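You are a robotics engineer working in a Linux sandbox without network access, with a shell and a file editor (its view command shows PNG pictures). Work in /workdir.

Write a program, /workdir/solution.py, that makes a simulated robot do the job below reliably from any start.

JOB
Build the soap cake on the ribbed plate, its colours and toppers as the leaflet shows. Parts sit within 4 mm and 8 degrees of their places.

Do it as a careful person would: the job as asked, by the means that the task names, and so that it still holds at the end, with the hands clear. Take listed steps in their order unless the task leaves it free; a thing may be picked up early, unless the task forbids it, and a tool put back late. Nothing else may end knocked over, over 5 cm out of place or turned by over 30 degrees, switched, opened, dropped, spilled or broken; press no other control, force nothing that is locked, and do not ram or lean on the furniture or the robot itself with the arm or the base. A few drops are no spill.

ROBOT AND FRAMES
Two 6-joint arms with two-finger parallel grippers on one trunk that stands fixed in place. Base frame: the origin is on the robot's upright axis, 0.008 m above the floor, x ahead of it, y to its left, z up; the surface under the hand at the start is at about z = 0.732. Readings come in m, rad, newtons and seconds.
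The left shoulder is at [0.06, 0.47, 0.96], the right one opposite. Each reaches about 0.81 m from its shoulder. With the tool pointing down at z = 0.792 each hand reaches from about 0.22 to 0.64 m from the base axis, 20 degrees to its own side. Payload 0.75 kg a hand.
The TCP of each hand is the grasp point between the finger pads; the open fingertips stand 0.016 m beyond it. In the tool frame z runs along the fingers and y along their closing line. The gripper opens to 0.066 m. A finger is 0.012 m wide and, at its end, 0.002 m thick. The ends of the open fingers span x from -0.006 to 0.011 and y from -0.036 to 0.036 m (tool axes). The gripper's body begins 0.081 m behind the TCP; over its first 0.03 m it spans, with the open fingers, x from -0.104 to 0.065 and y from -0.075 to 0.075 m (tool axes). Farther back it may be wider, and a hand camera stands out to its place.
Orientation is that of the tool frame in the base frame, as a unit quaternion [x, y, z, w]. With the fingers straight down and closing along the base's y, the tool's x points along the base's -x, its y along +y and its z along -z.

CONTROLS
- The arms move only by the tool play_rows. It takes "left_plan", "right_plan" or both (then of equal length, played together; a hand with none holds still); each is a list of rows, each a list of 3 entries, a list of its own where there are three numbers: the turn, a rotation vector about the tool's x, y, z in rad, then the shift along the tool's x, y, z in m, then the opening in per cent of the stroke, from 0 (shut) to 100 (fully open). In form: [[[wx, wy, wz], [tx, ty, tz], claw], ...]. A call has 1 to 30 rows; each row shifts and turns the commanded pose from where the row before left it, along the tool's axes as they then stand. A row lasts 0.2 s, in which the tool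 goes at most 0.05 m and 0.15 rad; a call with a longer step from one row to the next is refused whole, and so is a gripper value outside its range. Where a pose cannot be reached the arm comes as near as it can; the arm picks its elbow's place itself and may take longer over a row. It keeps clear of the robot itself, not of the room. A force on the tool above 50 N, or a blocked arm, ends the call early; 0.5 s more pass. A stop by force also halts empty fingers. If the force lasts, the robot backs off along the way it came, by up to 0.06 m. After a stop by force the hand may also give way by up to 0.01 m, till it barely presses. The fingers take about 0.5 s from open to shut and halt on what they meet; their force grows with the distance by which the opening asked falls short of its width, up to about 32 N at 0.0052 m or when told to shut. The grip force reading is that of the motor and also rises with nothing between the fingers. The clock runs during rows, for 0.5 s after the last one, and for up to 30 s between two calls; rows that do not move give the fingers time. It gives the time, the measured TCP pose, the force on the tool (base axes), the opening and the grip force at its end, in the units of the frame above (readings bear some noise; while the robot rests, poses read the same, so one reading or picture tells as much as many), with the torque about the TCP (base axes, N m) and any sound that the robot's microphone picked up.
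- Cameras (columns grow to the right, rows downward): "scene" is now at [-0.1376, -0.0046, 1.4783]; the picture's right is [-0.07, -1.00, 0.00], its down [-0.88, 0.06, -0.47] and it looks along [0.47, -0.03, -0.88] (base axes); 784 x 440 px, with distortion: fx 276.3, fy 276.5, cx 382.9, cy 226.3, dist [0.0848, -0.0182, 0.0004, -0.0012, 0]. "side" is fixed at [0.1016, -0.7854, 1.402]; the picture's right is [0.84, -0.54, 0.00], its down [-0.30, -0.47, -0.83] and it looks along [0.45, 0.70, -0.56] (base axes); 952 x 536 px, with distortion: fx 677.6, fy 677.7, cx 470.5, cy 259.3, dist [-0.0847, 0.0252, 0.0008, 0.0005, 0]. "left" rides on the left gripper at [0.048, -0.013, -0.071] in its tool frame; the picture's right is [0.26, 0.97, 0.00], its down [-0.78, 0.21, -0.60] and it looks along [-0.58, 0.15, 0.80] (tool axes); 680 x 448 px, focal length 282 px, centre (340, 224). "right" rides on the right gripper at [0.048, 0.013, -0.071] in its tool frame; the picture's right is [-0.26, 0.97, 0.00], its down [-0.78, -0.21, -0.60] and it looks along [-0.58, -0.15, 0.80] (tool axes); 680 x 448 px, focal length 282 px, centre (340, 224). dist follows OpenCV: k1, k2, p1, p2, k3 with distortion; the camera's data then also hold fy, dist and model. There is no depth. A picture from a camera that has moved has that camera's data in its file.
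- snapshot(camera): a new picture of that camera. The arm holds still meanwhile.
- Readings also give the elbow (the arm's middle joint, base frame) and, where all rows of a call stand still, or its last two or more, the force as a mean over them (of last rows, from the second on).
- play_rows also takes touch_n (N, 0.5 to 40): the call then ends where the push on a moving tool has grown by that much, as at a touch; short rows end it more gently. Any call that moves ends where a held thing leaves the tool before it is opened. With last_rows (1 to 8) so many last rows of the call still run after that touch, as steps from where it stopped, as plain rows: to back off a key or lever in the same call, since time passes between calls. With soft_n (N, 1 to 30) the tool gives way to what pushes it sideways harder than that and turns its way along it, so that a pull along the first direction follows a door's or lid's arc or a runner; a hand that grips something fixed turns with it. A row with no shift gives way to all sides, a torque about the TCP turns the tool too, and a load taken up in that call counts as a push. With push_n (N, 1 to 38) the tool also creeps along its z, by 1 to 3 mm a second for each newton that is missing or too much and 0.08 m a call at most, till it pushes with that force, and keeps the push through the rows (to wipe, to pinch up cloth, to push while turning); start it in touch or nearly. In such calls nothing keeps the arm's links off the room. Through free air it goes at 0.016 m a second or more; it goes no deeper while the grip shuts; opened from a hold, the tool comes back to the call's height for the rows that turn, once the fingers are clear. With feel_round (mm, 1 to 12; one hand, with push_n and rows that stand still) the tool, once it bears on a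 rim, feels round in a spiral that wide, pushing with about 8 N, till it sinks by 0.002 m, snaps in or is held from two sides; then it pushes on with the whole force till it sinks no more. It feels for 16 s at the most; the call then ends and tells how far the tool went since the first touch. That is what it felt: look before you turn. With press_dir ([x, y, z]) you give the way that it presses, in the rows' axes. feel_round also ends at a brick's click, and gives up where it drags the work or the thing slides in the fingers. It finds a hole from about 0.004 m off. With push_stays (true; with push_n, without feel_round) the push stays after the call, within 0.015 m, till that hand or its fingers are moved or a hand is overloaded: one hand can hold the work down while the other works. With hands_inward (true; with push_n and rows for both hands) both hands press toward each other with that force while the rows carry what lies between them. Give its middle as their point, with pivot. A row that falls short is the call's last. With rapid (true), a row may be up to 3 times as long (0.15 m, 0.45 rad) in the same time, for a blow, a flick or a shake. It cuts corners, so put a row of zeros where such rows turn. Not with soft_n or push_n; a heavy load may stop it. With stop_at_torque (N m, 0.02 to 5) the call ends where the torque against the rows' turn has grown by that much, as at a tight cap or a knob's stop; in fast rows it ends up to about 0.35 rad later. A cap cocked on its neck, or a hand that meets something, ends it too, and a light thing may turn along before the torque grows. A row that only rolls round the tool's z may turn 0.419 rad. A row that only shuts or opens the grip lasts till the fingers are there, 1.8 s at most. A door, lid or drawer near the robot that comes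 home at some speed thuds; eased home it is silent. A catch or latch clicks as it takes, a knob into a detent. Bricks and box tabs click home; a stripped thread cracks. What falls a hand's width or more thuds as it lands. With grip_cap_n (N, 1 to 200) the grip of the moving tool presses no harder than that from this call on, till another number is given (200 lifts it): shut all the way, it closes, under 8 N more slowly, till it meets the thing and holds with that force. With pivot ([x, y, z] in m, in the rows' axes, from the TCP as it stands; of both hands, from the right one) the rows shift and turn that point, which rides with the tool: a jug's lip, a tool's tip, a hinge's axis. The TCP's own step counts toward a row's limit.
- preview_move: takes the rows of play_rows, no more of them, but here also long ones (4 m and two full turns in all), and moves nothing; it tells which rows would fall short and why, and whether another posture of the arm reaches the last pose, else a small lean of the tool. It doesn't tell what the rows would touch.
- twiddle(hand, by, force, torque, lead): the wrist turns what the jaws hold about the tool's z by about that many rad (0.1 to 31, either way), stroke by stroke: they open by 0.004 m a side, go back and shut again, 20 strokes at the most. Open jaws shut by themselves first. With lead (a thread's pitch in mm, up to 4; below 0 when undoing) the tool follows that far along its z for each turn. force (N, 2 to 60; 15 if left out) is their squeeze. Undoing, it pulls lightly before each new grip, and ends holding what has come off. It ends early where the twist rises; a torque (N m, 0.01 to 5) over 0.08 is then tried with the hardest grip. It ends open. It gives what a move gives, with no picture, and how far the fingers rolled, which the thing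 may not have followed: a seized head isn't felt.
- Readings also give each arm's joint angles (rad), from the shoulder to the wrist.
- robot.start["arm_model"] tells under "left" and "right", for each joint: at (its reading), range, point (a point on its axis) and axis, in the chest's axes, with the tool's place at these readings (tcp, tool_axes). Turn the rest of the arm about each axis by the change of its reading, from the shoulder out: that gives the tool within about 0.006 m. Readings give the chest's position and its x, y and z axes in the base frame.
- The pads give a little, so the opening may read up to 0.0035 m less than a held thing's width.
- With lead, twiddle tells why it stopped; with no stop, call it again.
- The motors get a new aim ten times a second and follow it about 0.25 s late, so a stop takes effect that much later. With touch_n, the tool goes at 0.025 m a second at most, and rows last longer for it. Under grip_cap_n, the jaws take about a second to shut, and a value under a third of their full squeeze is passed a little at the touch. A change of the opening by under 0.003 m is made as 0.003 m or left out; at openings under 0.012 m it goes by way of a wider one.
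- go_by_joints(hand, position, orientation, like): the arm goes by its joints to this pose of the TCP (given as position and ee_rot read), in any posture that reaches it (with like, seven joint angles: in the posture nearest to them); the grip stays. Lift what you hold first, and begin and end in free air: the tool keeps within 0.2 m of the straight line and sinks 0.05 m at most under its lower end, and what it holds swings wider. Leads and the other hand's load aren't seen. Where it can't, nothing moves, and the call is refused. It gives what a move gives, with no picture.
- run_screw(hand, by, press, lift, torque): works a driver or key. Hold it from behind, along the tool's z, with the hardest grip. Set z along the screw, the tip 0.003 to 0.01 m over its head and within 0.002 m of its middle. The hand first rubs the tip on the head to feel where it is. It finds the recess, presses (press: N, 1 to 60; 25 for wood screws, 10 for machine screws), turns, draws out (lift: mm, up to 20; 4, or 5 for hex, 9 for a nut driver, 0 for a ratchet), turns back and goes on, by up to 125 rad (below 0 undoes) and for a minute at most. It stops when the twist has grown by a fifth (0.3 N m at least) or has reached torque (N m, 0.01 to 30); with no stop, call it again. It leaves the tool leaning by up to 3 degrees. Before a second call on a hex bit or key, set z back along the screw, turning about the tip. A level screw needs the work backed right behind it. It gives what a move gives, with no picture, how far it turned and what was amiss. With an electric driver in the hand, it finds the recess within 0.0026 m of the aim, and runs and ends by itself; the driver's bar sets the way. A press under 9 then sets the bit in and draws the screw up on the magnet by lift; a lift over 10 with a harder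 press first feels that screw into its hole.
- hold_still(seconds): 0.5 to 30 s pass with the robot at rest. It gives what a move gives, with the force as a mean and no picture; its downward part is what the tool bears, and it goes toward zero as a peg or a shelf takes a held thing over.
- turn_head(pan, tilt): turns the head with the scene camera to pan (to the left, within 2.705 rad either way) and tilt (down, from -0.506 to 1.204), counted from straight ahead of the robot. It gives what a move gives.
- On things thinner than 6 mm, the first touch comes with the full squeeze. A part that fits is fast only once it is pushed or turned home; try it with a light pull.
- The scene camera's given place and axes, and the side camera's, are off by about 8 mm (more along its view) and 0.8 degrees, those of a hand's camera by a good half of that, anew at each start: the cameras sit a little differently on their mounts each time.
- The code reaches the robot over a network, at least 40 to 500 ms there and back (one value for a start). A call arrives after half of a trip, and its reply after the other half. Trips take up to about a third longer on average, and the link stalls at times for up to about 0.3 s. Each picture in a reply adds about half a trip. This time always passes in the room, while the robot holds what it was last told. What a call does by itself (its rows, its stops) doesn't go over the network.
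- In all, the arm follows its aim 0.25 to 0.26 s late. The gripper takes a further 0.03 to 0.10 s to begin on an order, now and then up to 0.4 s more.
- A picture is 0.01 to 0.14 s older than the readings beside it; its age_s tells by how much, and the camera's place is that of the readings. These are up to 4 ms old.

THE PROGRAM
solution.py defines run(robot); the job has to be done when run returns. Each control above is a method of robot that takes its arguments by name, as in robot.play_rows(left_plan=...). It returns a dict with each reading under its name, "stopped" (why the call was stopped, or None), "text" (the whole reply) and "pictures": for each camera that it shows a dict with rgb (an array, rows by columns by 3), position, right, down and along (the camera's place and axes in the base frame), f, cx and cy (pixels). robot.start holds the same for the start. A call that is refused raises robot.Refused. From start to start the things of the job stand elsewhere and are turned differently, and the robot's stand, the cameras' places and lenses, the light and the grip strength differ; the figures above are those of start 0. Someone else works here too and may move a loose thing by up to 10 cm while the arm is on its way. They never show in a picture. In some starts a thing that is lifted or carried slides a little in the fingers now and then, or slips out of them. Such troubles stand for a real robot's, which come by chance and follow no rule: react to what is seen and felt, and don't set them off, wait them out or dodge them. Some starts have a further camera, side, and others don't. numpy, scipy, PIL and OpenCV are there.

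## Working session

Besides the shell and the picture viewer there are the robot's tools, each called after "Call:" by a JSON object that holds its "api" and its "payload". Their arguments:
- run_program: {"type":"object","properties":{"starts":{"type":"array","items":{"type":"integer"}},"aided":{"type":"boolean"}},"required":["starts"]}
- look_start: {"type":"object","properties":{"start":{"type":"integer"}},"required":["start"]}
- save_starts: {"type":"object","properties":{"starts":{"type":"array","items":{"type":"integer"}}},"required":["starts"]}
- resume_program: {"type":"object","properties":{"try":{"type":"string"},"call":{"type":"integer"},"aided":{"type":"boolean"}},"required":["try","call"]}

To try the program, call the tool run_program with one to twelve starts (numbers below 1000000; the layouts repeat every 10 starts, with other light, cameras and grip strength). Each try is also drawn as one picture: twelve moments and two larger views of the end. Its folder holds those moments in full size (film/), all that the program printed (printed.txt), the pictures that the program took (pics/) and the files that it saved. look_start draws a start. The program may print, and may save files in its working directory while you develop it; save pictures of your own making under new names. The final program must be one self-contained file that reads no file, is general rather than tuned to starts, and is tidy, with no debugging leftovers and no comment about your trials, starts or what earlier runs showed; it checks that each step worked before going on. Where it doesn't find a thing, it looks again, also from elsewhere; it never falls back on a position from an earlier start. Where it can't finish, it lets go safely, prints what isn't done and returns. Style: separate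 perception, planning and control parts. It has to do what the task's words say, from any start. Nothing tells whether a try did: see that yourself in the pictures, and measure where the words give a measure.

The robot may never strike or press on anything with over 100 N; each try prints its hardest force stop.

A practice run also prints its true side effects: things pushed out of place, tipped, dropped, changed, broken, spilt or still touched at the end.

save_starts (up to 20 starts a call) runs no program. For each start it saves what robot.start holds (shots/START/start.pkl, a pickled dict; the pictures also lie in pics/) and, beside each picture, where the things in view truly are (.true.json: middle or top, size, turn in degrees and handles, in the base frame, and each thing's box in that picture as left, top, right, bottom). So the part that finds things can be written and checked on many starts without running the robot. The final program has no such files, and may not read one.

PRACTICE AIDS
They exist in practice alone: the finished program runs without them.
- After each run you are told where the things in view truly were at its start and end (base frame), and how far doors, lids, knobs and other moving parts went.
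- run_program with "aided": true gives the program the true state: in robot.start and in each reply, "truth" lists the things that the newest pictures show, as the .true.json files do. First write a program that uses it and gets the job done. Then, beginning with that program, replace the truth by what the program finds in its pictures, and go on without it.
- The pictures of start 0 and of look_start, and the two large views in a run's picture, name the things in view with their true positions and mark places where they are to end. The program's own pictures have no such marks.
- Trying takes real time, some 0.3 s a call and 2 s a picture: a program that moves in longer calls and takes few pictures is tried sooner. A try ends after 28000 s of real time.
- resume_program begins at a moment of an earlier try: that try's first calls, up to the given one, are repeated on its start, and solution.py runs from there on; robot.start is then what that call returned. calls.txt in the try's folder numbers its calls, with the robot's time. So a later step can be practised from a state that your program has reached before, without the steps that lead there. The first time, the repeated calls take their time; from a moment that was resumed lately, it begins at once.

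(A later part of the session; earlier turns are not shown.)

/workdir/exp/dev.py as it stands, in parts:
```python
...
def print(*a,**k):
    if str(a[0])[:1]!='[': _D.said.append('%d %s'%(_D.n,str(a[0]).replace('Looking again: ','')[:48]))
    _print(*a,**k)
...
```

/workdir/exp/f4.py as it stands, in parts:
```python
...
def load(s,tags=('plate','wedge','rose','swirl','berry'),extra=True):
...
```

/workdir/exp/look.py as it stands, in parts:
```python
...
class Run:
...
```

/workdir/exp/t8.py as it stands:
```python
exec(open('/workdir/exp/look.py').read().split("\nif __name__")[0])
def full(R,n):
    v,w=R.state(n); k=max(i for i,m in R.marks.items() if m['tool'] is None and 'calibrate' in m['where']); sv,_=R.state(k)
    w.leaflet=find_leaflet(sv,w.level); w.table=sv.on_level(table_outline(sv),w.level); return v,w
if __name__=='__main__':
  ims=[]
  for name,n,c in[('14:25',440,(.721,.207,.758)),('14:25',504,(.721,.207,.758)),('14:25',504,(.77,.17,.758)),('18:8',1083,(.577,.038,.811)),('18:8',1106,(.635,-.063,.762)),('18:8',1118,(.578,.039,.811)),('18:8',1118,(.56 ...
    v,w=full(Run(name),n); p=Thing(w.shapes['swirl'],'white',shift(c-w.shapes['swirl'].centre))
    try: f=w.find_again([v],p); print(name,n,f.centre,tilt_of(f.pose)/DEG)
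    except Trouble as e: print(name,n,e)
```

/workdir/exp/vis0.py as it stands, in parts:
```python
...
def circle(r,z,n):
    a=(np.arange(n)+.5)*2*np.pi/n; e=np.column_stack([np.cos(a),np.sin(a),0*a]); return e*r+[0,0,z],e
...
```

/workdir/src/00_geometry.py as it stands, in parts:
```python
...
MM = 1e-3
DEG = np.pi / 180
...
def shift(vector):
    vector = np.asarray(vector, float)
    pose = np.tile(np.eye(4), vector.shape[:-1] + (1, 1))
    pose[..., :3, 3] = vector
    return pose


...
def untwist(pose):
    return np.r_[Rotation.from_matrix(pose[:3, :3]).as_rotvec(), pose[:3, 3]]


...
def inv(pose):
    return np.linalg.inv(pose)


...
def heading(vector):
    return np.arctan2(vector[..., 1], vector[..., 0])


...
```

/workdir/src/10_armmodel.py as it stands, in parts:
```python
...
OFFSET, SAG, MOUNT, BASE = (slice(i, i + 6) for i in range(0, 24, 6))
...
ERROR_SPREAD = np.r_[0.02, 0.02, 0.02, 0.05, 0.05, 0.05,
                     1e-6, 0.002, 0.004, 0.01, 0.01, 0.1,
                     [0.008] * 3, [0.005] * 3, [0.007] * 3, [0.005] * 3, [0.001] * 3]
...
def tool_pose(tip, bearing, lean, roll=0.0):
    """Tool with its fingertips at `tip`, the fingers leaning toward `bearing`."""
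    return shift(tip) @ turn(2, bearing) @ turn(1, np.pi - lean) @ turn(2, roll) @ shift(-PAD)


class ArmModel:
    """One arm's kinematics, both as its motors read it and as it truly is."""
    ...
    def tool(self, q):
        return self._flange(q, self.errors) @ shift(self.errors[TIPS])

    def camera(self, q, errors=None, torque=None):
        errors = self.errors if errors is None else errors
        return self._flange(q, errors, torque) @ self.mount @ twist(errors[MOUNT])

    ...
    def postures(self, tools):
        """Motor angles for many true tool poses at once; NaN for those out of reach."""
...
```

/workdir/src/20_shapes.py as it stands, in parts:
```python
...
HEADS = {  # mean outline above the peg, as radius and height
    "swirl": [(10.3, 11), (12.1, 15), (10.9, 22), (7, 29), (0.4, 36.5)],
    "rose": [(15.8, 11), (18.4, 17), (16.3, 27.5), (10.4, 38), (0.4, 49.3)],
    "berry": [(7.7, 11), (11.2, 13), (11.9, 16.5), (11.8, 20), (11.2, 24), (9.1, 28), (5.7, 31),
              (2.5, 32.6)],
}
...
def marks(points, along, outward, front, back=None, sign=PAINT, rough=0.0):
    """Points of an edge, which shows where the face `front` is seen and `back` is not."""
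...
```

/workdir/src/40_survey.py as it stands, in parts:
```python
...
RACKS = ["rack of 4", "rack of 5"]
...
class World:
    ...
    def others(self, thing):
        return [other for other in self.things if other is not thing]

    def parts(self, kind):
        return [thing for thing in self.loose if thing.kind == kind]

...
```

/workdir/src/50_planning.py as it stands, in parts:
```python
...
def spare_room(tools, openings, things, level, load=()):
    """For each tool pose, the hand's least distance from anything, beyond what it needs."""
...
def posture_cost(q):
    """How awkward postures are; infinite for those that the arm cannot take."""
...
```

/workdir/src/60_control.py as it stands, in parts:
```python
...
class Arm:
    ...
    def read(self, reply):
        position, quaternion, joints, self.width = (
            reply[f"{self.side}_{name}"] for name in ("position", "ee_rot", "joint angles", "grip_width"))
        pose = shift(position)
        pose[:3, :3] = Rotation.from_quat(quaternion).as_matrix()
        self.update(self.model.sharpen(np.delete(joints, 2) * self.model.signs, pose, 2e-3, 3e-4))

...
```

View /workdir/view/a.png

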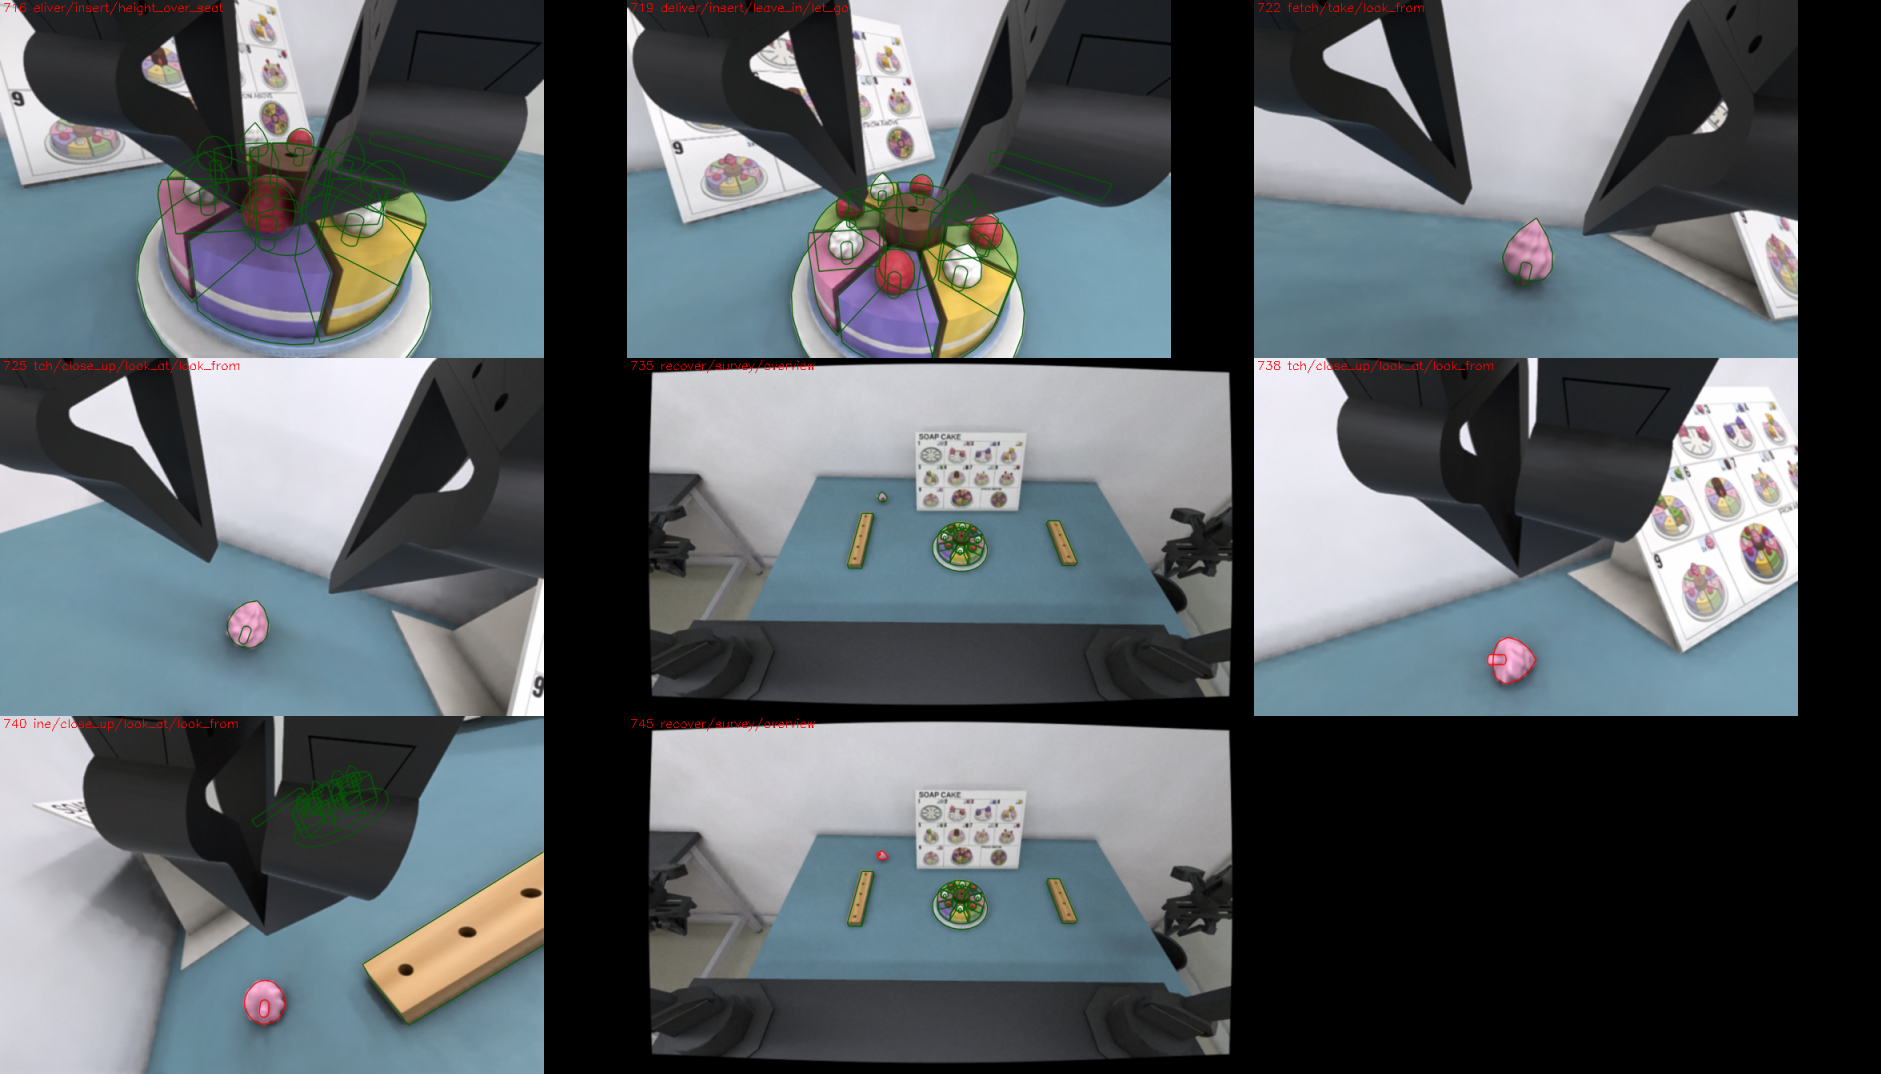

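```bash
cd /workdir && cat src/10_armmodel.py; python3 -c "
import pickle
s=pickle.load(open('shots/4/start.pkl','rb'))
for k,v in s['arm_model']['left'].items(): print(k,v)
"
```

```text
# =============================================================================
# Models: the arms
# =============================================================================

UPPER_ARM = np.array([0.05971, 0, 0.29991])
FOREARM = 0.29993
HAND = 0.19995
STROKE = 0.066
JOINT_MIN = np.array([-2.2, -1.0, 0.36, -2.95, 0.09, -2.98])
JOINT_MAX = np.array([2.2, 1.2205, 2.85, 2.95, 2.12, 2.98])
PAD = np.array([3.5, 0, 15.5]) * MM     # midway between the fingertips, tool frame
CAMERA_AXES = [[-0.256, 0.96668, -0.00043], [-0.77485, -0.20547, -0.59782],
               [-0.57799, -0.1527, 0.80163]]
CAMERA_PLACE = [0.04895, 0.01272, -0.07177]
LINK_MASSES = [(1, 0.79, UPPER_ARM * 0.7), (2, 0.73, 0.19 * X), (4, 0.115, 0.047 * X),
               (5, 0.62, np.array([0.105, 0, 0.015]))]

# What calibration finds for an arm, and how large each error is expected to be.
OFFSET, SAG, MOUNT, BASE = (slice(i, i + 6) for i in range(0, 24, 6))
TIPS = slice(24, 27)
ERROR_SPREAD = np.r_[0.02, 0.02, 0.02, 0.05, 0.05, 0.05,
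                     1e-6, 0.002, 0.004, 0.01, 0.01, 0.1,
                     [0.008] * 3, [0.005] * 3, [0.007] * 3, [0.005] * 3, [0.001] * 3]


def finger_solids(width):
    """Blade and root of both fingers, in the tool frame."""
    blade = np.array([*product((-1.5, 8.5), (0, 1.8), [15.5]),
                      *product((-23.4, 20.6), (6.2, 28), [-45])]) * MM
    root = np.array([*product((-16, 17), (8, 28), [-25]), *product((-28, 28), (8, 40), [-40]),
                     *product((-28, 28), (8, 40), [-70])]) * MM
    return [Solid((part + width / 2 * Y) * [1, side, 1])
            for side in (1, -1) for part in (blade, root)]


def tool_pose(tip, bearing, lean, roll=0.0):
    """Tool with its fingertips at `tip`, the fingers leaning toward `bearing`."""
    return shift(tip) @ turn(2, bearing) @ turn(1, np.pi - lean) @ turn(2, roll) @ shift(-PAD)


class ArmModel:
    """One arm's kinematics, both as its motors read it and as it truly is."""

    def __init__(self, side, start):
        self.side = side
        self.outward = 1 if side == "left" else -1
        self.signs = np.array([-1, 1, 1, -1, 1, -1]) if side == "left" else np.ones(6)
        self.shoulder = np.add(start["arm_model"][side]["point"][1], [0, 0, 0.9604])
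        self.mount = shift(CAMERA_PLACE)
        self.mount[:3, :3] = Rotation.from_matrix(np.transpose(CAMERA_AXES)).as_matrix()
        if side == "left":
            self.mount = np.diag([1, -1, 1, 1]) @ self.mount @ np.diag([-1, 1, 1, 1])
        self.errors = np.zeros(len(ERROR_SPREAD))

    def links(self, q):
        """Frames of the six links, and of the tool."""
        steps = (shift(self.shoulder) @ turn(2, q[0]), turn(1, q[1]),
                 shift(UPPER_ARM) @ turn(1, q[2] - np.pi / 2), shift(FOREARM * X) @ turn(0, q[3]),
                 turn(1, q[4]), turn(0, q[5]), shift(HAND * X) @ turn(1, np.pi / 2))
        frames = [steps[0]]
        for step in steps[1:]:
            frames.append(frames[-1] @ step)
        return np.array(frames)

    @staticmethod
    def _axes(frames):
        return frames[np.arange(6), :3, [2, 1, 1, 0, 1, 0]], frames[:6, :3, 3]

    def nominal(self, q):
        return self.links(q)[-1]

    def jacobian(self, q, point=(0, 0, 0)):
        """Turn and shift, per joint, of a point of the tool frame."""
        frames = self.links(q)
        axes, pivots = self._axes(frames)
        return np.vstack([axes.T, np.cross(axes, carry(frames[-1], np.array(point)) - pivots).T])

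    def gravity(self, q):
        """Torque of the arm's own weight on each joint."""
        frames = self.links(q)
        axes, pivots = self._axes(frames)
        torque = np.zeros(6)
        for link, mass, place in LINK_MASSES:
            lever = carry(frames[link], place) - pivots
            moment = axes[:, 1] * lever[:, 0] - axes[:, 0] * lever[:, 1]
            torque[:link + 1] += 9.81 * mass * moment[:link + 1]
        return torque

    def _flange(self, q, errors, torque=None):
        torque = self.gravity(q) if torque is None else torque
        base = about(self.shoulder, twist(errors[BASE]))
        return base @ self.nominal(q + errors[OFFSET] + errors[SAG] * torque)

    def tool(self, q):
        return self._flange(q, self.errors) @ shift(self.errors[TIPS])

    def camera(self, q, errors=None, torque=None):
        errors = self.errors if errors is None else errors
        return self._flange(q, errors, torque) @ self.mount @ twist(errors[MOUNT])

    def camera_in_tool(self, errors=None):
        errors = self.errors if errors is None else errors
        return shift(-errors[TIPS]) @ self.mount @ twist(errors[MOUNT])

    def postures(self, tools):
        """Motor angles for many true tool poses at once; NaN for those out of reach."""
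        tools = inv(twist(self.errors[BASE])) @ shift(-self.shoulder) @ tools
        wrist = (tools @ shift(-self.errors[TIPS] - HAND * Z))[..., :3, 3]
        reach, upper = length(wrist), length(UPPER_ARM)
        slope = np.arctan2(length(wrist[..., :2]), wrist[..., 2])
        with np.errstate(invalid="ignore"):
            above = np.arccos((upper ** 2 + reach ** 2 - FOREARM ** 2) / (2 * upper * reach))
            below = np.arccos((FOREARM ** 2 + reach ** 2 - upper ** 2) / (2 * FOREARM * reach))
        waist = heading(wrist)
        shoulder = slope - above - np.arctan2(UPPER_ARM[0], UPPER_ARM[2])
        elbow = slope + below - shoulder
        m = turn(1, np.pi / 2 - shoulder - elbow) @ turn(2, -waist) @ tools @ turn(1, -np.pi / 2)
        q = np.stack([waist, shoulder, elbow, np.arctan2(m[..., 1, 0], -m[..., 2, 0]),
                      np.arccos(m[..., 0, 0].clip(-1, 1)), np.arctan2(m[..., 0, 1], m[..., 0, 2])], -1)
        usual_torque = np.array([0, 7, 3.5, 0, 0.3, 0])
        return q - self.errors[OFFSET] - self.errors[SAG] * usual_torque

    def solve(self, tool, near, point=PAD):
        """Motor angles close to `near` that put `point` of the tool exactly in place.

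        The orientation gives way where the arm is stretched or the wrist is straight.
        """
        q = np.array(near, float)
        weight = np.r_[[0.05] * 3, [1] * 3]
        free = np.ones(6)
        for _ in range(12):
            now = self.tool(q)
            miss = np.r_[now[:3, :3] @ untwist(inv(now) @ tool)[:3],
                         carry(tool, point) - carry(now, point)] * weight
            rates = self.jacobian(q, point) * weight[:, None] * free
            step = np.linalg.solve(rates.T @ rates + 2e-6 * np.eye(6),
                                   rates.T @ miss + 2e-6 * (near - q) * free)
            q += step / max(1, np.abs(step).max() / 0.2)
            free *= (q >= JOINT_MIN) & (q <= JOINT_MAX)
            q = np.clip(q, JOINT_MIN, JOINT_MAX)
            if np.abs(step).max() < 1e-4:
                break
        return q

    def sharpen(self, q, pose, turn_noise, place_noise):
        """Blend coarse joint readings with a finer reading of the tool's pose."""
        now = self.nominal(q)
        weight = 1 / np.r_[[turn_noise] * 3, [place_noise] * 3]
        miss = np.r_[now[:3, :3] @ untwist(inv(now) @ pose)[:3], pose[:3, 3] - now[:3, 3]]
        rates = self.jacobian(q) * weight[:, None]
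        return q + np.linalg.solve(rates.T @ rates + np.eye(6) / 0.0015 ** 2,
                                   rates.T @ (miss * weight))


at [1.06448, 0.34802, 0.0, 1.07006, -0.00052, 1.74184, 1.05976]
range [[-3.05433, 3.05433], [-1.81514, 1.22173], [0.0, 0.0], [0.03491, 3.10669], [-3.05433, 3.05433], [-1.8326, 2.19911], [-3.05433, 3.05433]]
point [[0.06, 0.47, -0.048], [0.06, 0.47, 0.0], [0.06, 0.47, 0.0], [0.1368, 0.3316, 0.2617], [0.2326, 0.1587, 0.2921], [0.2806, 0.0722, 0.3073], [0.2797, 0.074, 0.2026]]
axis [[0.0, 0.0, -1.0], [0.8745, 0.485, 0.0], [0.0, 0.0, 0.0], [0.8745, 0.485, 0.0], [-0.4793, 0.8644, -0.152], [0.8745, 0.485, 0.0004], [0.0086, -0.0164, 0.9998]]
slides [False, False, False, False, False, False, False]
tcp [0.2789, 0.0755, 0.1076]
tool_axes [[-1.0, 0.0039, 0.0079], [0.004, 0.9999, 0.0164], [-0.0078, 0.0164, -0.9998]]
```

```bash
cd /workdir && cat src/20_shapes.py | sed -n 1,316p
```

```text
# =============================================================================
# Models: the things on the table
# =============================================================================

# Proportions of the kit; its size is measured anew at each run.
PLATE = dict(radius=98, brim=8, floor=8.9, rim_in=81.9, rim_out=86.3, rim=15,
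             rib_from=32.3, rib_width=2.65, rib=14.45)
WEDGE = dict(inner=28.15, hole_at=56.3, outer=80.5, gap=2.28, height=44.7, hole=4.47,
             band_low=16.5, band_high=22.7)
CORE = dict(radius=26.5, height=61.2, hole=4.4)
PEG = dict(radius=3.92, height=11)
HEADS = {  # mean outline above the peg, as radius and height
    "swirl": [(10.3, 11), (12.1, 15), (10.9, 22), (7, 29), (0.4, 36.5)],
    "rose": [(15.8, 11), (18.4, 17), (16.3, 27.5), (10.4, 38), (0.4, 49.3)],
    "berry": [(7.7, 11), (11.2, 13), (11.9, 16.5), (11.8, 20), (11.2, 24), (9.1, 28), (5.7, 31),
              (2.5, 32.6)],
}
LYING = {  # the ways a topper can lie, in degrees from upright, and how unsteady each is
    "swirl": {76: 6, 118: 5}, "rose": {45: 6, 118: 12}, "berry": {64: 4, 94: 8, 130: 8, 162: 8},
}
RACK = dict(pitch=50, width=44, height=19)

# The leaflet's layout, in widths of the sheet from the middle of its lower edge.
SHEET_HEIGHT = 0.707
SHEET_LEAN = 28.5 * DEG
PANEL_COLUMNS = np.linspace(-0.476, 0.476, 5)
PANEL_ROWS = np.linspace(0.635, 0.024, 4)
ICON_INSET = np.array([0.026, 0.022])
TOP_VIEW, TOP_VIEW_RADIUS = np.array([0.297, 0.111]), 0.068

# What tells an edge in a picture: the thing's colour ends, it gets darker, the shade changes
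# on the thing, it changes from the thing to one of the same colour, or either of the first two.
PAINT, SHADE, CREASE, FAINT, DULL = range(5)
EDGE = np.dtype([(name, float, 3) for name in ("point", "along", "outward", "front", "back")]
                + [("sign", int), ("rough", float)])


def marks(points, along, outward, front, back=None, sign=PAINT, rough=0.0):
    """Points of an edge, which shows where the face `front` is seen and `back` is not."""
    edge = np.zeros(len(points), EDGE)
    values = points, along, outward, front, -front if back is None else back, sign, rough
    for name, value in zip(EDGE.names, values):
        edge[name] = value
    return edge


def corner(points, one, other, sign=PAINT, inward=False):
    """The edge between two faces, as an outline from either side."""
    outward = (one + other) * (-1 if inward else 1)
    return [marks(points, np.cross(one, other), outward, *faces, sign=sign)
            for faces in ((one, other), (other, one))]


def crease(points, one, other):
    return marks(points, np.cross(one, other), one - other, one, -other, CREASE)


def hole_edge(radius, height):
    spokes = ring(16)
    return marks(spokes * radius + height * Z, np.cross(Z, spokes), -spokes, Z, sign=SHADE)


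def between(start, end, count):
    return start + np.outer((np.arange(count) + 0.7) / (count + 0.4), end - start)


def lathe(profile, sides=24):
    return Solid(np.vstack([ring(sides) * radius + height * Z for radius, height in profile]))


@dataclass(eq=False)
class Shape:
    """A kind of thing. Its frame has z up and the origin in its underside."""
    name: str
    solids: list
    edges: list
    roughness: tuple = ()           # of each solid's outline, where the solids are round
    undersides: tuple = (-Z,)       # directions that can point down at rest
    period: float = 2 * np.pi       # of its symmetry about z; 0 if it is round

    def __post_init__(self):
        self.corners = np.vstack([solid.corners for solid in self.solids])
        self.height = self.corners[:, 2].max()
        self.centre = self.height / 2 * Z
        self.radius = length(self.corners - self.centre).max()

    def scaled(self, factor):
        edges = [edge.copy() for edge in self.edges]
        for edge in edges:
            edge["point"] *= factor
        return replace(self, edges=edges,
                       solids=[Solid(solid.corners * factor) for solid in self.solids])

    def rests(self, turns):
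        """For each underside, the poses in which it lies on it with its centre over the origin."""
        poses = []
        for down in self.undersides:
            lying = turn(1, np.arccos(-down[2])) @ turn(2, -heading(down))
            lying[:3, 3] = -np.r_[carry(lying, self.centre)[:2], min(self.corners @ lying[2, :3])]
            period = self.period if abs(down[2]) == 1 else 2 * np.pi
            poses.append(turn(2, np.arange(turns if period else 1) * period / turns) @ lying)
        return poses

    def edges_from(self, eye):
        """Its edges that face an eye, given in the shape's own frame."""
        outlines = [marks(*solid.outline(eye), unit(eye - solid.centre), rough=rough)
                    for solid, rough in zip(self.solids, self.roughness)]
        edges = np.concatenate(self.edges + outlines)
        sight = unit(eye - edges["point"])
        front, back = ((edges[face] * sight).sum(1) for face in ("front", "back"))
        edges = edges[(front > 0.1) & (back < -0.1 * (edges["sign"] == CREASE))]
        beyond = 2 if outlines else 1       # an outline shows neither behind nor before another solid
        for solid in self.solids if len(self.solids) > 1 else ():
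            edges = edges[~solid.hides(eye, eye + beyond * (edges["point"] - eye), -0.2 * MM)]
        return edges


def plate_shape(radius, brim, floor, rim_in, rim_out, rim, rib_from, rib_width, rib):
    spokes = ring(96, 0.5)
    edges = corner(spokes * radius + brim * Z, spokes, Z) + corner(spokes * radius, spokes, -Z)
    walls = [(spokes * rim_out, spokes, rim), (spokes * rim_in, -spokes, rim)]
    for along, side in product(ring(8, 0.5), (1, -1)):
        face = side * np.cross(Z, along)
        walls.append((between(along * rib_from, along * rim_in * 0.94, 10) + face * rib_width / 2,
                      face, rib))
    for foot, face, height in walls:
        edges += corner(foot + height * Z, face, Z, DULL, inward=True)
        edges += corner(foot + floor * Z, face, -Z, DULL, inward=True)
    body = lathe([(radius, 0), (radius, brim), (rim_out, floor)], 32)
    return Shape("plate", [body], edges, period=np.pi / 4)


def wedge_shape(inner, hole_at, outer, gap, height, hole, band_low, band_high):
    half = np.pi / 8
    narrow = inner * np.tan(half) - gap / np.cos(half)
    arc = np.linspace(-1, 1, 7) * (half - np.arcsin(gap / outer))
    plan = np.array([[inner, narrow, 0], [inner, -narrow, 0]]
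                    + [[outer * np.cos(a), outer * np.sin(a), 0] for a in arc]) - hole_at * X
    ends = np.roll(plan, -1, 0)
    faces = unit(np.cross(ends - plan, Z))
    edges = [hole_edge(hole, height)]
    for start, end, face, before in zip(plan, ends, faces, np.roll(faces, 1, 0)):
        line = between(start, end, round(length(end - start) / outer * 20))
        for level, band, cap in ((height, band_high, Z), (0, band_low, -Z)):
            edges += corner(line + level * Z, face, cap, DULL)
            edges.append(crease(line + level * Z, face, cap))
            edges.append(marks(line[::2] + band * Z, end - start, -cap, face))
        edges += corner(between(start, start + height * Z, 10), face, before, DULL)
    return Shape("wedge", [Solid(np.vstack([plan, plan + height * Z]))], edges,
                 undersides=(-Z, Z, faces[1], faces[-1], X, -X))


def core_shape(radius, height, hole):
    body = lathe([(radius, 0), (radius, height)], 48)
    spokes = ring(32)
    edges = [hole_edge(hole, height), crease(spokes * radius + height * Z, spokes, Z),
             crease(spokes * radius, spokes, -Z)]
    return Shape("core", [body], edges, (0,), (-Z, Z, X), period=0)


def topper_shape(name, radius, height):
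    profile = np.array(HEADS[name]) * MM
    solids = [lathe(profile), lathe([(radius, 0), (radius, height * 1.3)])]
    rough = profile[:, 0].max() * (0.015 if name == "berry" else 0.05)
    undersides = (-Z, *(np.sin(a * DEG) * X - np.cos(a * DEG) * Z for a in LYING[name]))
    return Shape(name, solids, [], (rough, 0), undersides, period=0)


def rack_shape(holes, pitch, width, height):
    plan = ring(4, 0.5) * [holes * pitch, width, 0] / np.sqrt(2)
    edges = []
    for start, end in zip(plan, np.roll(plan, -1, 0)):
        line, face = between(start, end, 10), unit(np.cross(end - start, Z))
        edges += corner(line, face, -Z) + corner(line + height * Z, face, Z)
    return Shape(f"rack of {holes}", [Solid(np.vstack([plan, plan + height * Z]))], edges,
                 period=np.pi)


def fingers_shape(width):
    """The fingers as their own hand's camera sees them, in the tool frame."""
    lines = [((-1.5, 0, 15.5), (-16, 4.1, -24.5), X), ((-1.5, 0, 15.5), (8.5, 0, 15.5), -Z),
             ((8.5, 1.7, 15.5), (14.5, 14.8, -14.5), -Y)]
    edges = []
    for side, (start, end, darker) in product((1, -1), lines):
        start, end = (np.array([start, end]) * MM + width / 2 * Y) * [1, side, 1]
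        edges.append(marks(between(start, end, 14), end - start, darker * [1, side, 1], -Z,
                           sign=SHADE))
    return Shape("fingers", finger_solids(width), edges)


OPEN_FINGERS = fingers_shape(STROKE)


def on_sheet(spots, width):
    """Places on the leaflet's print, in the leaflet's frame, whose x points behind it."""
    return np.asarray(spots) * width @ [-Y, np.sin(SHEET_LEAN) * X + np.cos(SHEET_LEAN) * Z]


def leaflet_shape(width):
    right, up = on_sheet(np.eye(2), 1)
    edges = []

    def line(start, end, outward, **look):
        start, end = on_sheet([start, end], width)
        edges.append(marks(between(start, end, 20), end - start, outward, np.cross(right, up),
                           **look))

    line((-0.5, 0), (0.5, 0), -up)
    for side in (1, -1):
        line((side / 2, 0), (side / 2, SHEET_HEIGHT / 4), side * right)
        for x in PANEL_COLUMNS:
            line((x, PANEL_ROWS[0]), (x, PANEL_ROWS[2]), side * right, sign=SHADE, rough=0.7 * MM)
        for y in PANEL_ROWS:
            line((PANEL_COLUMNS[0], y), (PANEL_COLUMNS[-1], y), side * up, sign=SHADE,
                 rough=0.7 * MM)
    sheet = on_sheet(list(product((-0.5, 0.5), (0, SHEET_HEIGHT))), width)
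    return Shape("leaflet", [Solid(np.vstack([sheet, sheet * [1.2, 1, 0]]))], edges)


def kit_shapes(scale):
    def metres(proportions):
        return {name: value * MM for name, value in proportions.items()}

    shapes = [plate_shape(**metres(PLATE)), wedge_shape(**metres(WEDGE)),
              core_shape(**metres(CORE)), *(topper_shape(name, **metres(PEG)) for name in HEADS),
              *(rack_shape(holes, **metres(RACK)) for holes in (4, 5))]
    return {shape.name: shape.scaled(scale) for shape in shapes}


def least_move(shape, start, end):
    """The move that takes a shape from one pose to another, with no needless spin if it is round."""
    if shape.period:
        return end @ inv(start)
    return shift(end[:3, 3]) @ swing(start[:3, 2], end[:3, 2]) @ shift(-start[:3, 3])


def at_rest(shape, pose, level):
    """The pose into which a shape settles on a level surface."""
    down = min((pose[:3, :3] @ side for side in shape.undersides), key=lambda side: side[2])
    if shape.period or pose[2, 2] > 0.9:
        pose = about(carry(pose, shape.centre), swing(down, -Z)) @ pose
    return shift((level - carry(pose, shape.corners)[:, 2].min()) * Z) @ pose


def tipped(shape, axis):
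    """The move that tips a standing shape over an edge of its underside, till its axis is as given."""
    move = swing(Z, axis)
    return about(shape.corners[np.argmin(shape.corners @ move[2, :3])], move)


def centred(shape, in_hand):
    """The pose in the tool frame into which closing fingers push a shape."""
    across = carry(in_hand, shape.corners)[:, 1]
    return shift(-(across.min() + across.max()) / 2 * Y) @ in_hand


@dataclass(eq=False)
class Thing:
    shape: Shape
    colour: str
    pose: np.ndarray
    seen_from: float = np.inf       # distance of the nearest look at it so far

    @property
    def centre(self):
        return carry(self.pose, self.shape.centre)

    @property
    def corners(self):
        return carry(self.pose, self.shape.corners)

    @property
    def kind(self):
        return self.colour, self.shape.name

    @property
    def toppled(self):
        return self.shape.name in HEADS and tilt_of(self.pose) > 20 * DEG

    def distance(self, points):
        local = carry(inv(self.pose), points)
        return np.min([solid.distance(local) for solid in self.shape.solids], axis=0)

    def hides(self, eye, points, margin):
        hidden = np.zeros(len(points), bool)
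        aside = length(np.cross(unit(points - eye), self.centre - eye))
        near = aside < self.shape.radius + margin
        if near.any():
            back = inv(self.pose)
            for solid in self.shape.solids:
                hidden[near] |= solid.hides(carry(back, eye), carry(back, points[near]), margin)
        return hidden


# The robot's own deck, with the feet of the arms.
PLATFORM = Thing(Shape("platform", [box((-0.4, 0.185), (-0.62, 0.62), (0, 0.838))]
                       + [box((-0.02, 0.14), (y - 0.08, y + 0.08), (0, 1.02)) for y in (-0.47, 0.47)],
                       []), "white", np.eye(4))


@dataclass(frozen=True)
class Place:
    """A place in the cake. Slots count leftward from the far one; None is the middle."""
    colour: str
    name: str
    slot: int | None

    @property
    def kind(self):
        return self.colour, self.name

    def __str__(self):
        where = "the middle" if self.slot is None else f"slot {self.slot}"
        return f"the {self.colour} {self.name} in {where}"
```

```bash
cd /workdir && cat > exp/u1.py <<'E'
exec(open('/workdir/exp/t8.py').read().split("\nif __name__")[0])
from scipy.optimize import least_squares
def models_of(R):
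    out=[]
    for side in('left','right'):
        M=ArmModel(side,R.log[0][2]); D=[]
        for n,m in R.marks.items():
            if R.log[n][1]['camera']==side and 'calibrate' not in m['where']:
                q=next(l[2][side+'_joint angles'] for l in R.log[n::-1] if isinstance(l[2],dict) and side+'_joint angles' in l[2]); D.append((np.delete(q,2)*M.signs,m['tool'],m['pose']))
        D=D[::max(1,len(D)//25)]
        def f(e):
            M.errors=e*ERROR_SPREAD; return np.r_[np.concatenate([np.r_[untwist(inv(M.tool(q))@T),untwist(inv(M.camera(q))@C)] for q,T,C in D]+[[]])/.001,e]
        f(least_squares(f,np.zeros(27),max_nfev=6).x); out.append(M)
    return out
if __name__=='__main__':
  for name,n in(('19:34',725),('14:24',None),('12:14',None)):
    R=Run(name); Ms=models_of(R)
    if n is None: n=max(i for i,m in R.marks.items() if any(t[0]=='rose' and t[3]=='loose' and t[2][0,3]>.74 for t in m['things']))
    v,w=full(R,n); p=w.parts(('pink','rose'))[0]; M=Ms[0]; print(name,n,w.scale,w.level,p.centre,M.errors[:6],M.errors[BASE]); print([(t.shape.name,t.pose[:3,3],heading(t.pose[:,0])/DEG,t.shape.height) for t in w.loose if t.shape.name in RACKS])
    b=heading(p.centre-M.shoulder); r,h=np.array(max(HEADS['rose']))*w.scale*MM
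    for beyond in(3,1.5,0,-2,-4.5):
      for up in (0,2,4):
        best=(-1,)
        G=np.array(list(product(np.arange(-40,41,2),np.arange(36,61),(0,))))
        T=tool_pose(p.pose[:3,3]+h*Z,b+G[:,0]*DEG,G[:,1]*DEG)@shift(beyond*MM*Z-up*MM*X); q=M.postures(T); ok=np.isfinite(posture_cost(q))
        if ok.any():
            room=spare_room(T[ok],2*r+.018,w.others(p),w.level); i=room.argmax(); print(beyond,up,G[ok][i],'room %.1f'%(room[i]*1e3),q[ok][i])
E
python3 exp/u1.py
```

```text
19:34 725 1.0162633283849496 0.735878325655239 [0.765 0.25  0.761] [-0.016  0.001 -0.007  0.028 -0.054  0.016] [ 0.    -0.002 -0.002 -0.002 -0.    -0.   ]
[('rack of 5', array([0.545, 0.256, 0.736]), np.float64(178.81808221812142), np.float64(0.019309003239314042)), ('rack of 4', array([ 0.531, -0.483,  0.736]), np.float64(-1.1659129791073166), np.float64(0.019309003239314042))]
3 0 [-8 58  0] room -6.6 [-0.238  1.2    0.874 -1.213  0.225  1.261]
3 2 [-12  60   0] room -6.6 [-0.215  1.212  0.866 -1.457  0.298  1.549]
3 4 [-8 60  0] room -6.8 [-0.238  1.199  0.888 -1.495  0.217  1.542]
1.5 0 [-14  56   0] room -4.5 [-0.208  1.219  0.809 -1.058  0.365  1.174]
1.5 2 [-14  56   0] room -5.1 [-0.209  1.22   0.8   -1.037  0.368  1.152]
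1.5 4 [-14  57   0] room -5.8 [-0.208  1.218  0.808 -1.111  0.359  1.224]
0 0 [-16  57   0] room -4.6 [-0.196  1.219  0.817 -1.17   0.393  1.309]
0 2 [-16  59   0] room -3.8 [-0.194  1.217  0.839 -1.331  0.382  1.468]
0 4 [-16  59   0] room -3.0 [-0.195  1.217  0.832 -1.312  0.383  1.447]
-2 0 [-18  58   0] room -2.4 [-0.183  1.219  0.825 -1.261  0.426  1.422]
-2 2 [-18  58   0] room -1.1 [-0.184  1.219  0.817 -1.244  0.428  1.403]
-2 4 [-4 48  0] room -1.5 [-0.264  1.22   0.702 -0.205  0.447  0.207]
-4.5 0 [-16  51   0] room 1.7 [-0.202  1.219  0.741 -0.756  0.481  0.898]
-4.5 2 [-2 46  0] room 2.2 [-0.273  1.219  0.685 -0.107  0.494  0.086]
-4.5 4 [-6 47  0] room 1.9 [-0.255  1.219  0.688 -0.265  0.487  0.291]
14:24 693 1.0161429469515606 0.7348324760983341 [0.766 0.249 0.761] [-0.015  0.    -0.004  0.028 -0.052  0.019] [ 0.003  0.001 -0.002 -0.002 -0.    -0.001]
[('rack of 5', array([0.546, 0.255, 0.736]), np.float64(178.7539470202104), np.float64(0.01930671599207965)), ('rack of 4', array([ 0.531, -0.483,  0.737]), np.float64(178.8085066351517), np.float64(0.01930671599207965))]
3 0 [-12  59   0] room -5.9 [-0.218  1.215  0.852 -1.34   0.3    1.428]
3 2 [-12  60   0] room -5.8 [-0.218  1.214  0.859 -1.436  0.297  1.523]
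3 4 [-12  60   0] room -6.5 [-0.218  1.215  0.852 -1.409  0.298  1.495]
1.5 0 [-14  57   0] room -4.6 [-0.209  1.219  0.817 -1.139  0.355  1.25 ]
1.5 2 [-14  57   0] room -5.1 [-0.21   1.22   0.809 -1.118  0.358  1.227]
1.5 4 [-14  58   0] room -5.8 [-0.209  1.219  0.817 -1.194  0.35   1.303]
0 0 [-16  58   0] room -4.5 [-0.197  1.22   0.824 -1.245  0.386  1.379]
0 2 [-16  59   0] room -3.9 [-0.196  1.219  0.831 -1.317  0.382  1.448]
0 4 [-16  60   0] room -3.0 [-0.196  1.218  0.839 -1.389  0.38   1.519]
-2 0 [-14  52   0] room -2.7 [-0.214  1.219  0.754 -0.759  0.432  0.873]
-2 2 [ 4 48  0] room -3.2 [-0.304  1.219  0.707  0.14   0.441 -0.235]
-2 4 [-18  60   0] room -1.6 [-0.184  1.22   0.831 -1.377  0.422  1.529]
-4.5 0 [-18  57   0] room 0.8 [-0.185  1.21   0.824 -1.193  0.432  1.351]
-4.5 2 [-16  52   0] room 1.2 [-0.204  1.219  0.743 -0.797  0.468  0.932]
-4.5 4 [ 2 47  0] room 1.7 [-0.294  1.217  0.69   0.045  0.472 -0.116]
12:14 678 1.0158093141788564 0.7342408704934937 [0.766 0.256 0.759] [-0.016  0.004 -0.01   0.029 -0.054  0.016] [ 0.002 -0.    -0.002 -0.002 -0.    -0.001]
[('rack of 4', array([ 0.539, -0.487,  0.734]), np.float64(179.25665186387434), np.float64(0.01930037696939827)), ('rack of 5', array([0.548, 0.255, 0.736]), np.float64(178.8985528541403), np.float64(0.01930037696939827))]
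3 0 [-14  58   0] room -4.9 [-0.2    1.22   0.834 -1.254  0.344  1.368]
3 2 [-14  58   0] room -4.0 [-0.201  1.22   0.826 -1.232  0.346  1.344]
3 4 [-14  59   0] room -3.1 [-0.2    1.219  0.834 -1.312  0.341  1.424]
1.5 0 [-14  55   0] room -3.6 [-0.203  1.218  0.799 -0.984  0.375  1.099]
1.5 2 [-12  53   0] room -3.8 [-0.215  1.219  0.769 -0.761  0.381  0.853]
1.5 4 [-12  54   0] room -4.1 [-0.215  1.217  0.78  -0.822  0.365  0.913]
0 0 [-16  56   0] room 0.1 [-0.191  1.218  0.808 -1.099  0.4    1.237]
0 2 [-16  57   0] room -0.3 [-0.19   1.217  0.817 -1.167  0.393  1.303]
0 4 [-16  58   0] room -0.9 [-0.189  1.215  0.824 -1.237  0.387  1.372]
-2 0 [-18  56   0] room 1.3 [-0.179  1.219  0.801 -1.117  0.439  1.278]
-2 2 [-18  57   0] room 1.2 [-0.179  1.218  0.809 -1.179  0.433  1.338]
-2 4 [-18  57   0] room 2.9 [-0.179  1.219  0.801 -1.162  0.435  1.319]
-4.5 0 [-18  54   0] room 5.5 [-0.181  1.212  0.788 -0.99   0.46   1.153]
-4.5 2 [-18  55   0] room 4.9 [-0.18   1.21   0.798 -1.047  0.45   1.208]
-4.5 4 [-18  56   0] room 4.3 [-0.18   1.208  0.807 -1.106  0.442  1.266]
```

```bash
cd /workdir && cat > /tmp/t.py <<'E'
import json,glob,numpy as np,cv2
im=np.full((620,1500,3),255,np.uint8)
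rs=[]
for s in range(10):
    T={}
    for f in glob.glob(f'shots/{s}/pics/*.true.json'):
        d=json.load(open(f)); d=d if isinstance(d,list) else d.get('things',d)
        for t in d:
            c=t.get('centre') or t.get('middle') or t.get('top'); T[(t['name'],tuple(np.round(c,3)))]=t
    pl=[k[1] for k in T if 'plate' in k[0]][0]
    if s==0: print(set(k[0] for k in T))
    for (n,c),t in T.items():
        col=(0,0,255) if 'soap' in n and 'leaflet' not in n else (0,160,0)
        cv2.circle(im,(int(375-c[1]*550),int(600-c[0]*550)),3,col,-1)
        cv2.circle(im,(int(1125-(c[1]-pl[1])*550),int(320-(c[0]-pl[0])*550)),3,col,-1)
        if col[2]: rs.append((round(min(np.hypot(c[0]-.06,c[1]-y) for y in(.47,-.47)),3),s,n,round(np.hypot(c[0]-pl[0],c[1]-pl[1]),3),round(c[0]-pl[0],3)))
for y in(.47,-.47): cv2.circle(im,(int(375-y*550),int(600-.06*550)),int(.75*550),(0,0,0),1)
cv2.imwrite('view/a.png',im); [print(*r) for r in sorted(rs)[-12:]]; print(len(rs))
E
python3 /tmp/t.py
```

```text
{'ribbed cake plate', 'purple soap wedge', 'pink soap wedge', 'soap berry', 'green soap wedge', 'yellow soap wedge', 'soap swirl'}
0.691 9 soap swirl 0.155 0.132
0.692 4 purple soap wedge 0.403 0.247
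0.695 0 soap berry 0.291 0.174
0.698 7 soap swirl 0.445 0.3
0.7 1 soap swirl 0.266 0.18
0.706 5 soap swirl 0.473 0.267
0.708 7 pink soap wedge 0.263 0.229
0.71 1 soap berry 0.403 0.239
0.712 7 pink soap wedge 0.174 0.174
0.713 5 soap swirl 0.33 0.225
0.727 2 soap swirl 0.501 0.274
0.736 9 pink soap wedge 0.412 0.289
150
```

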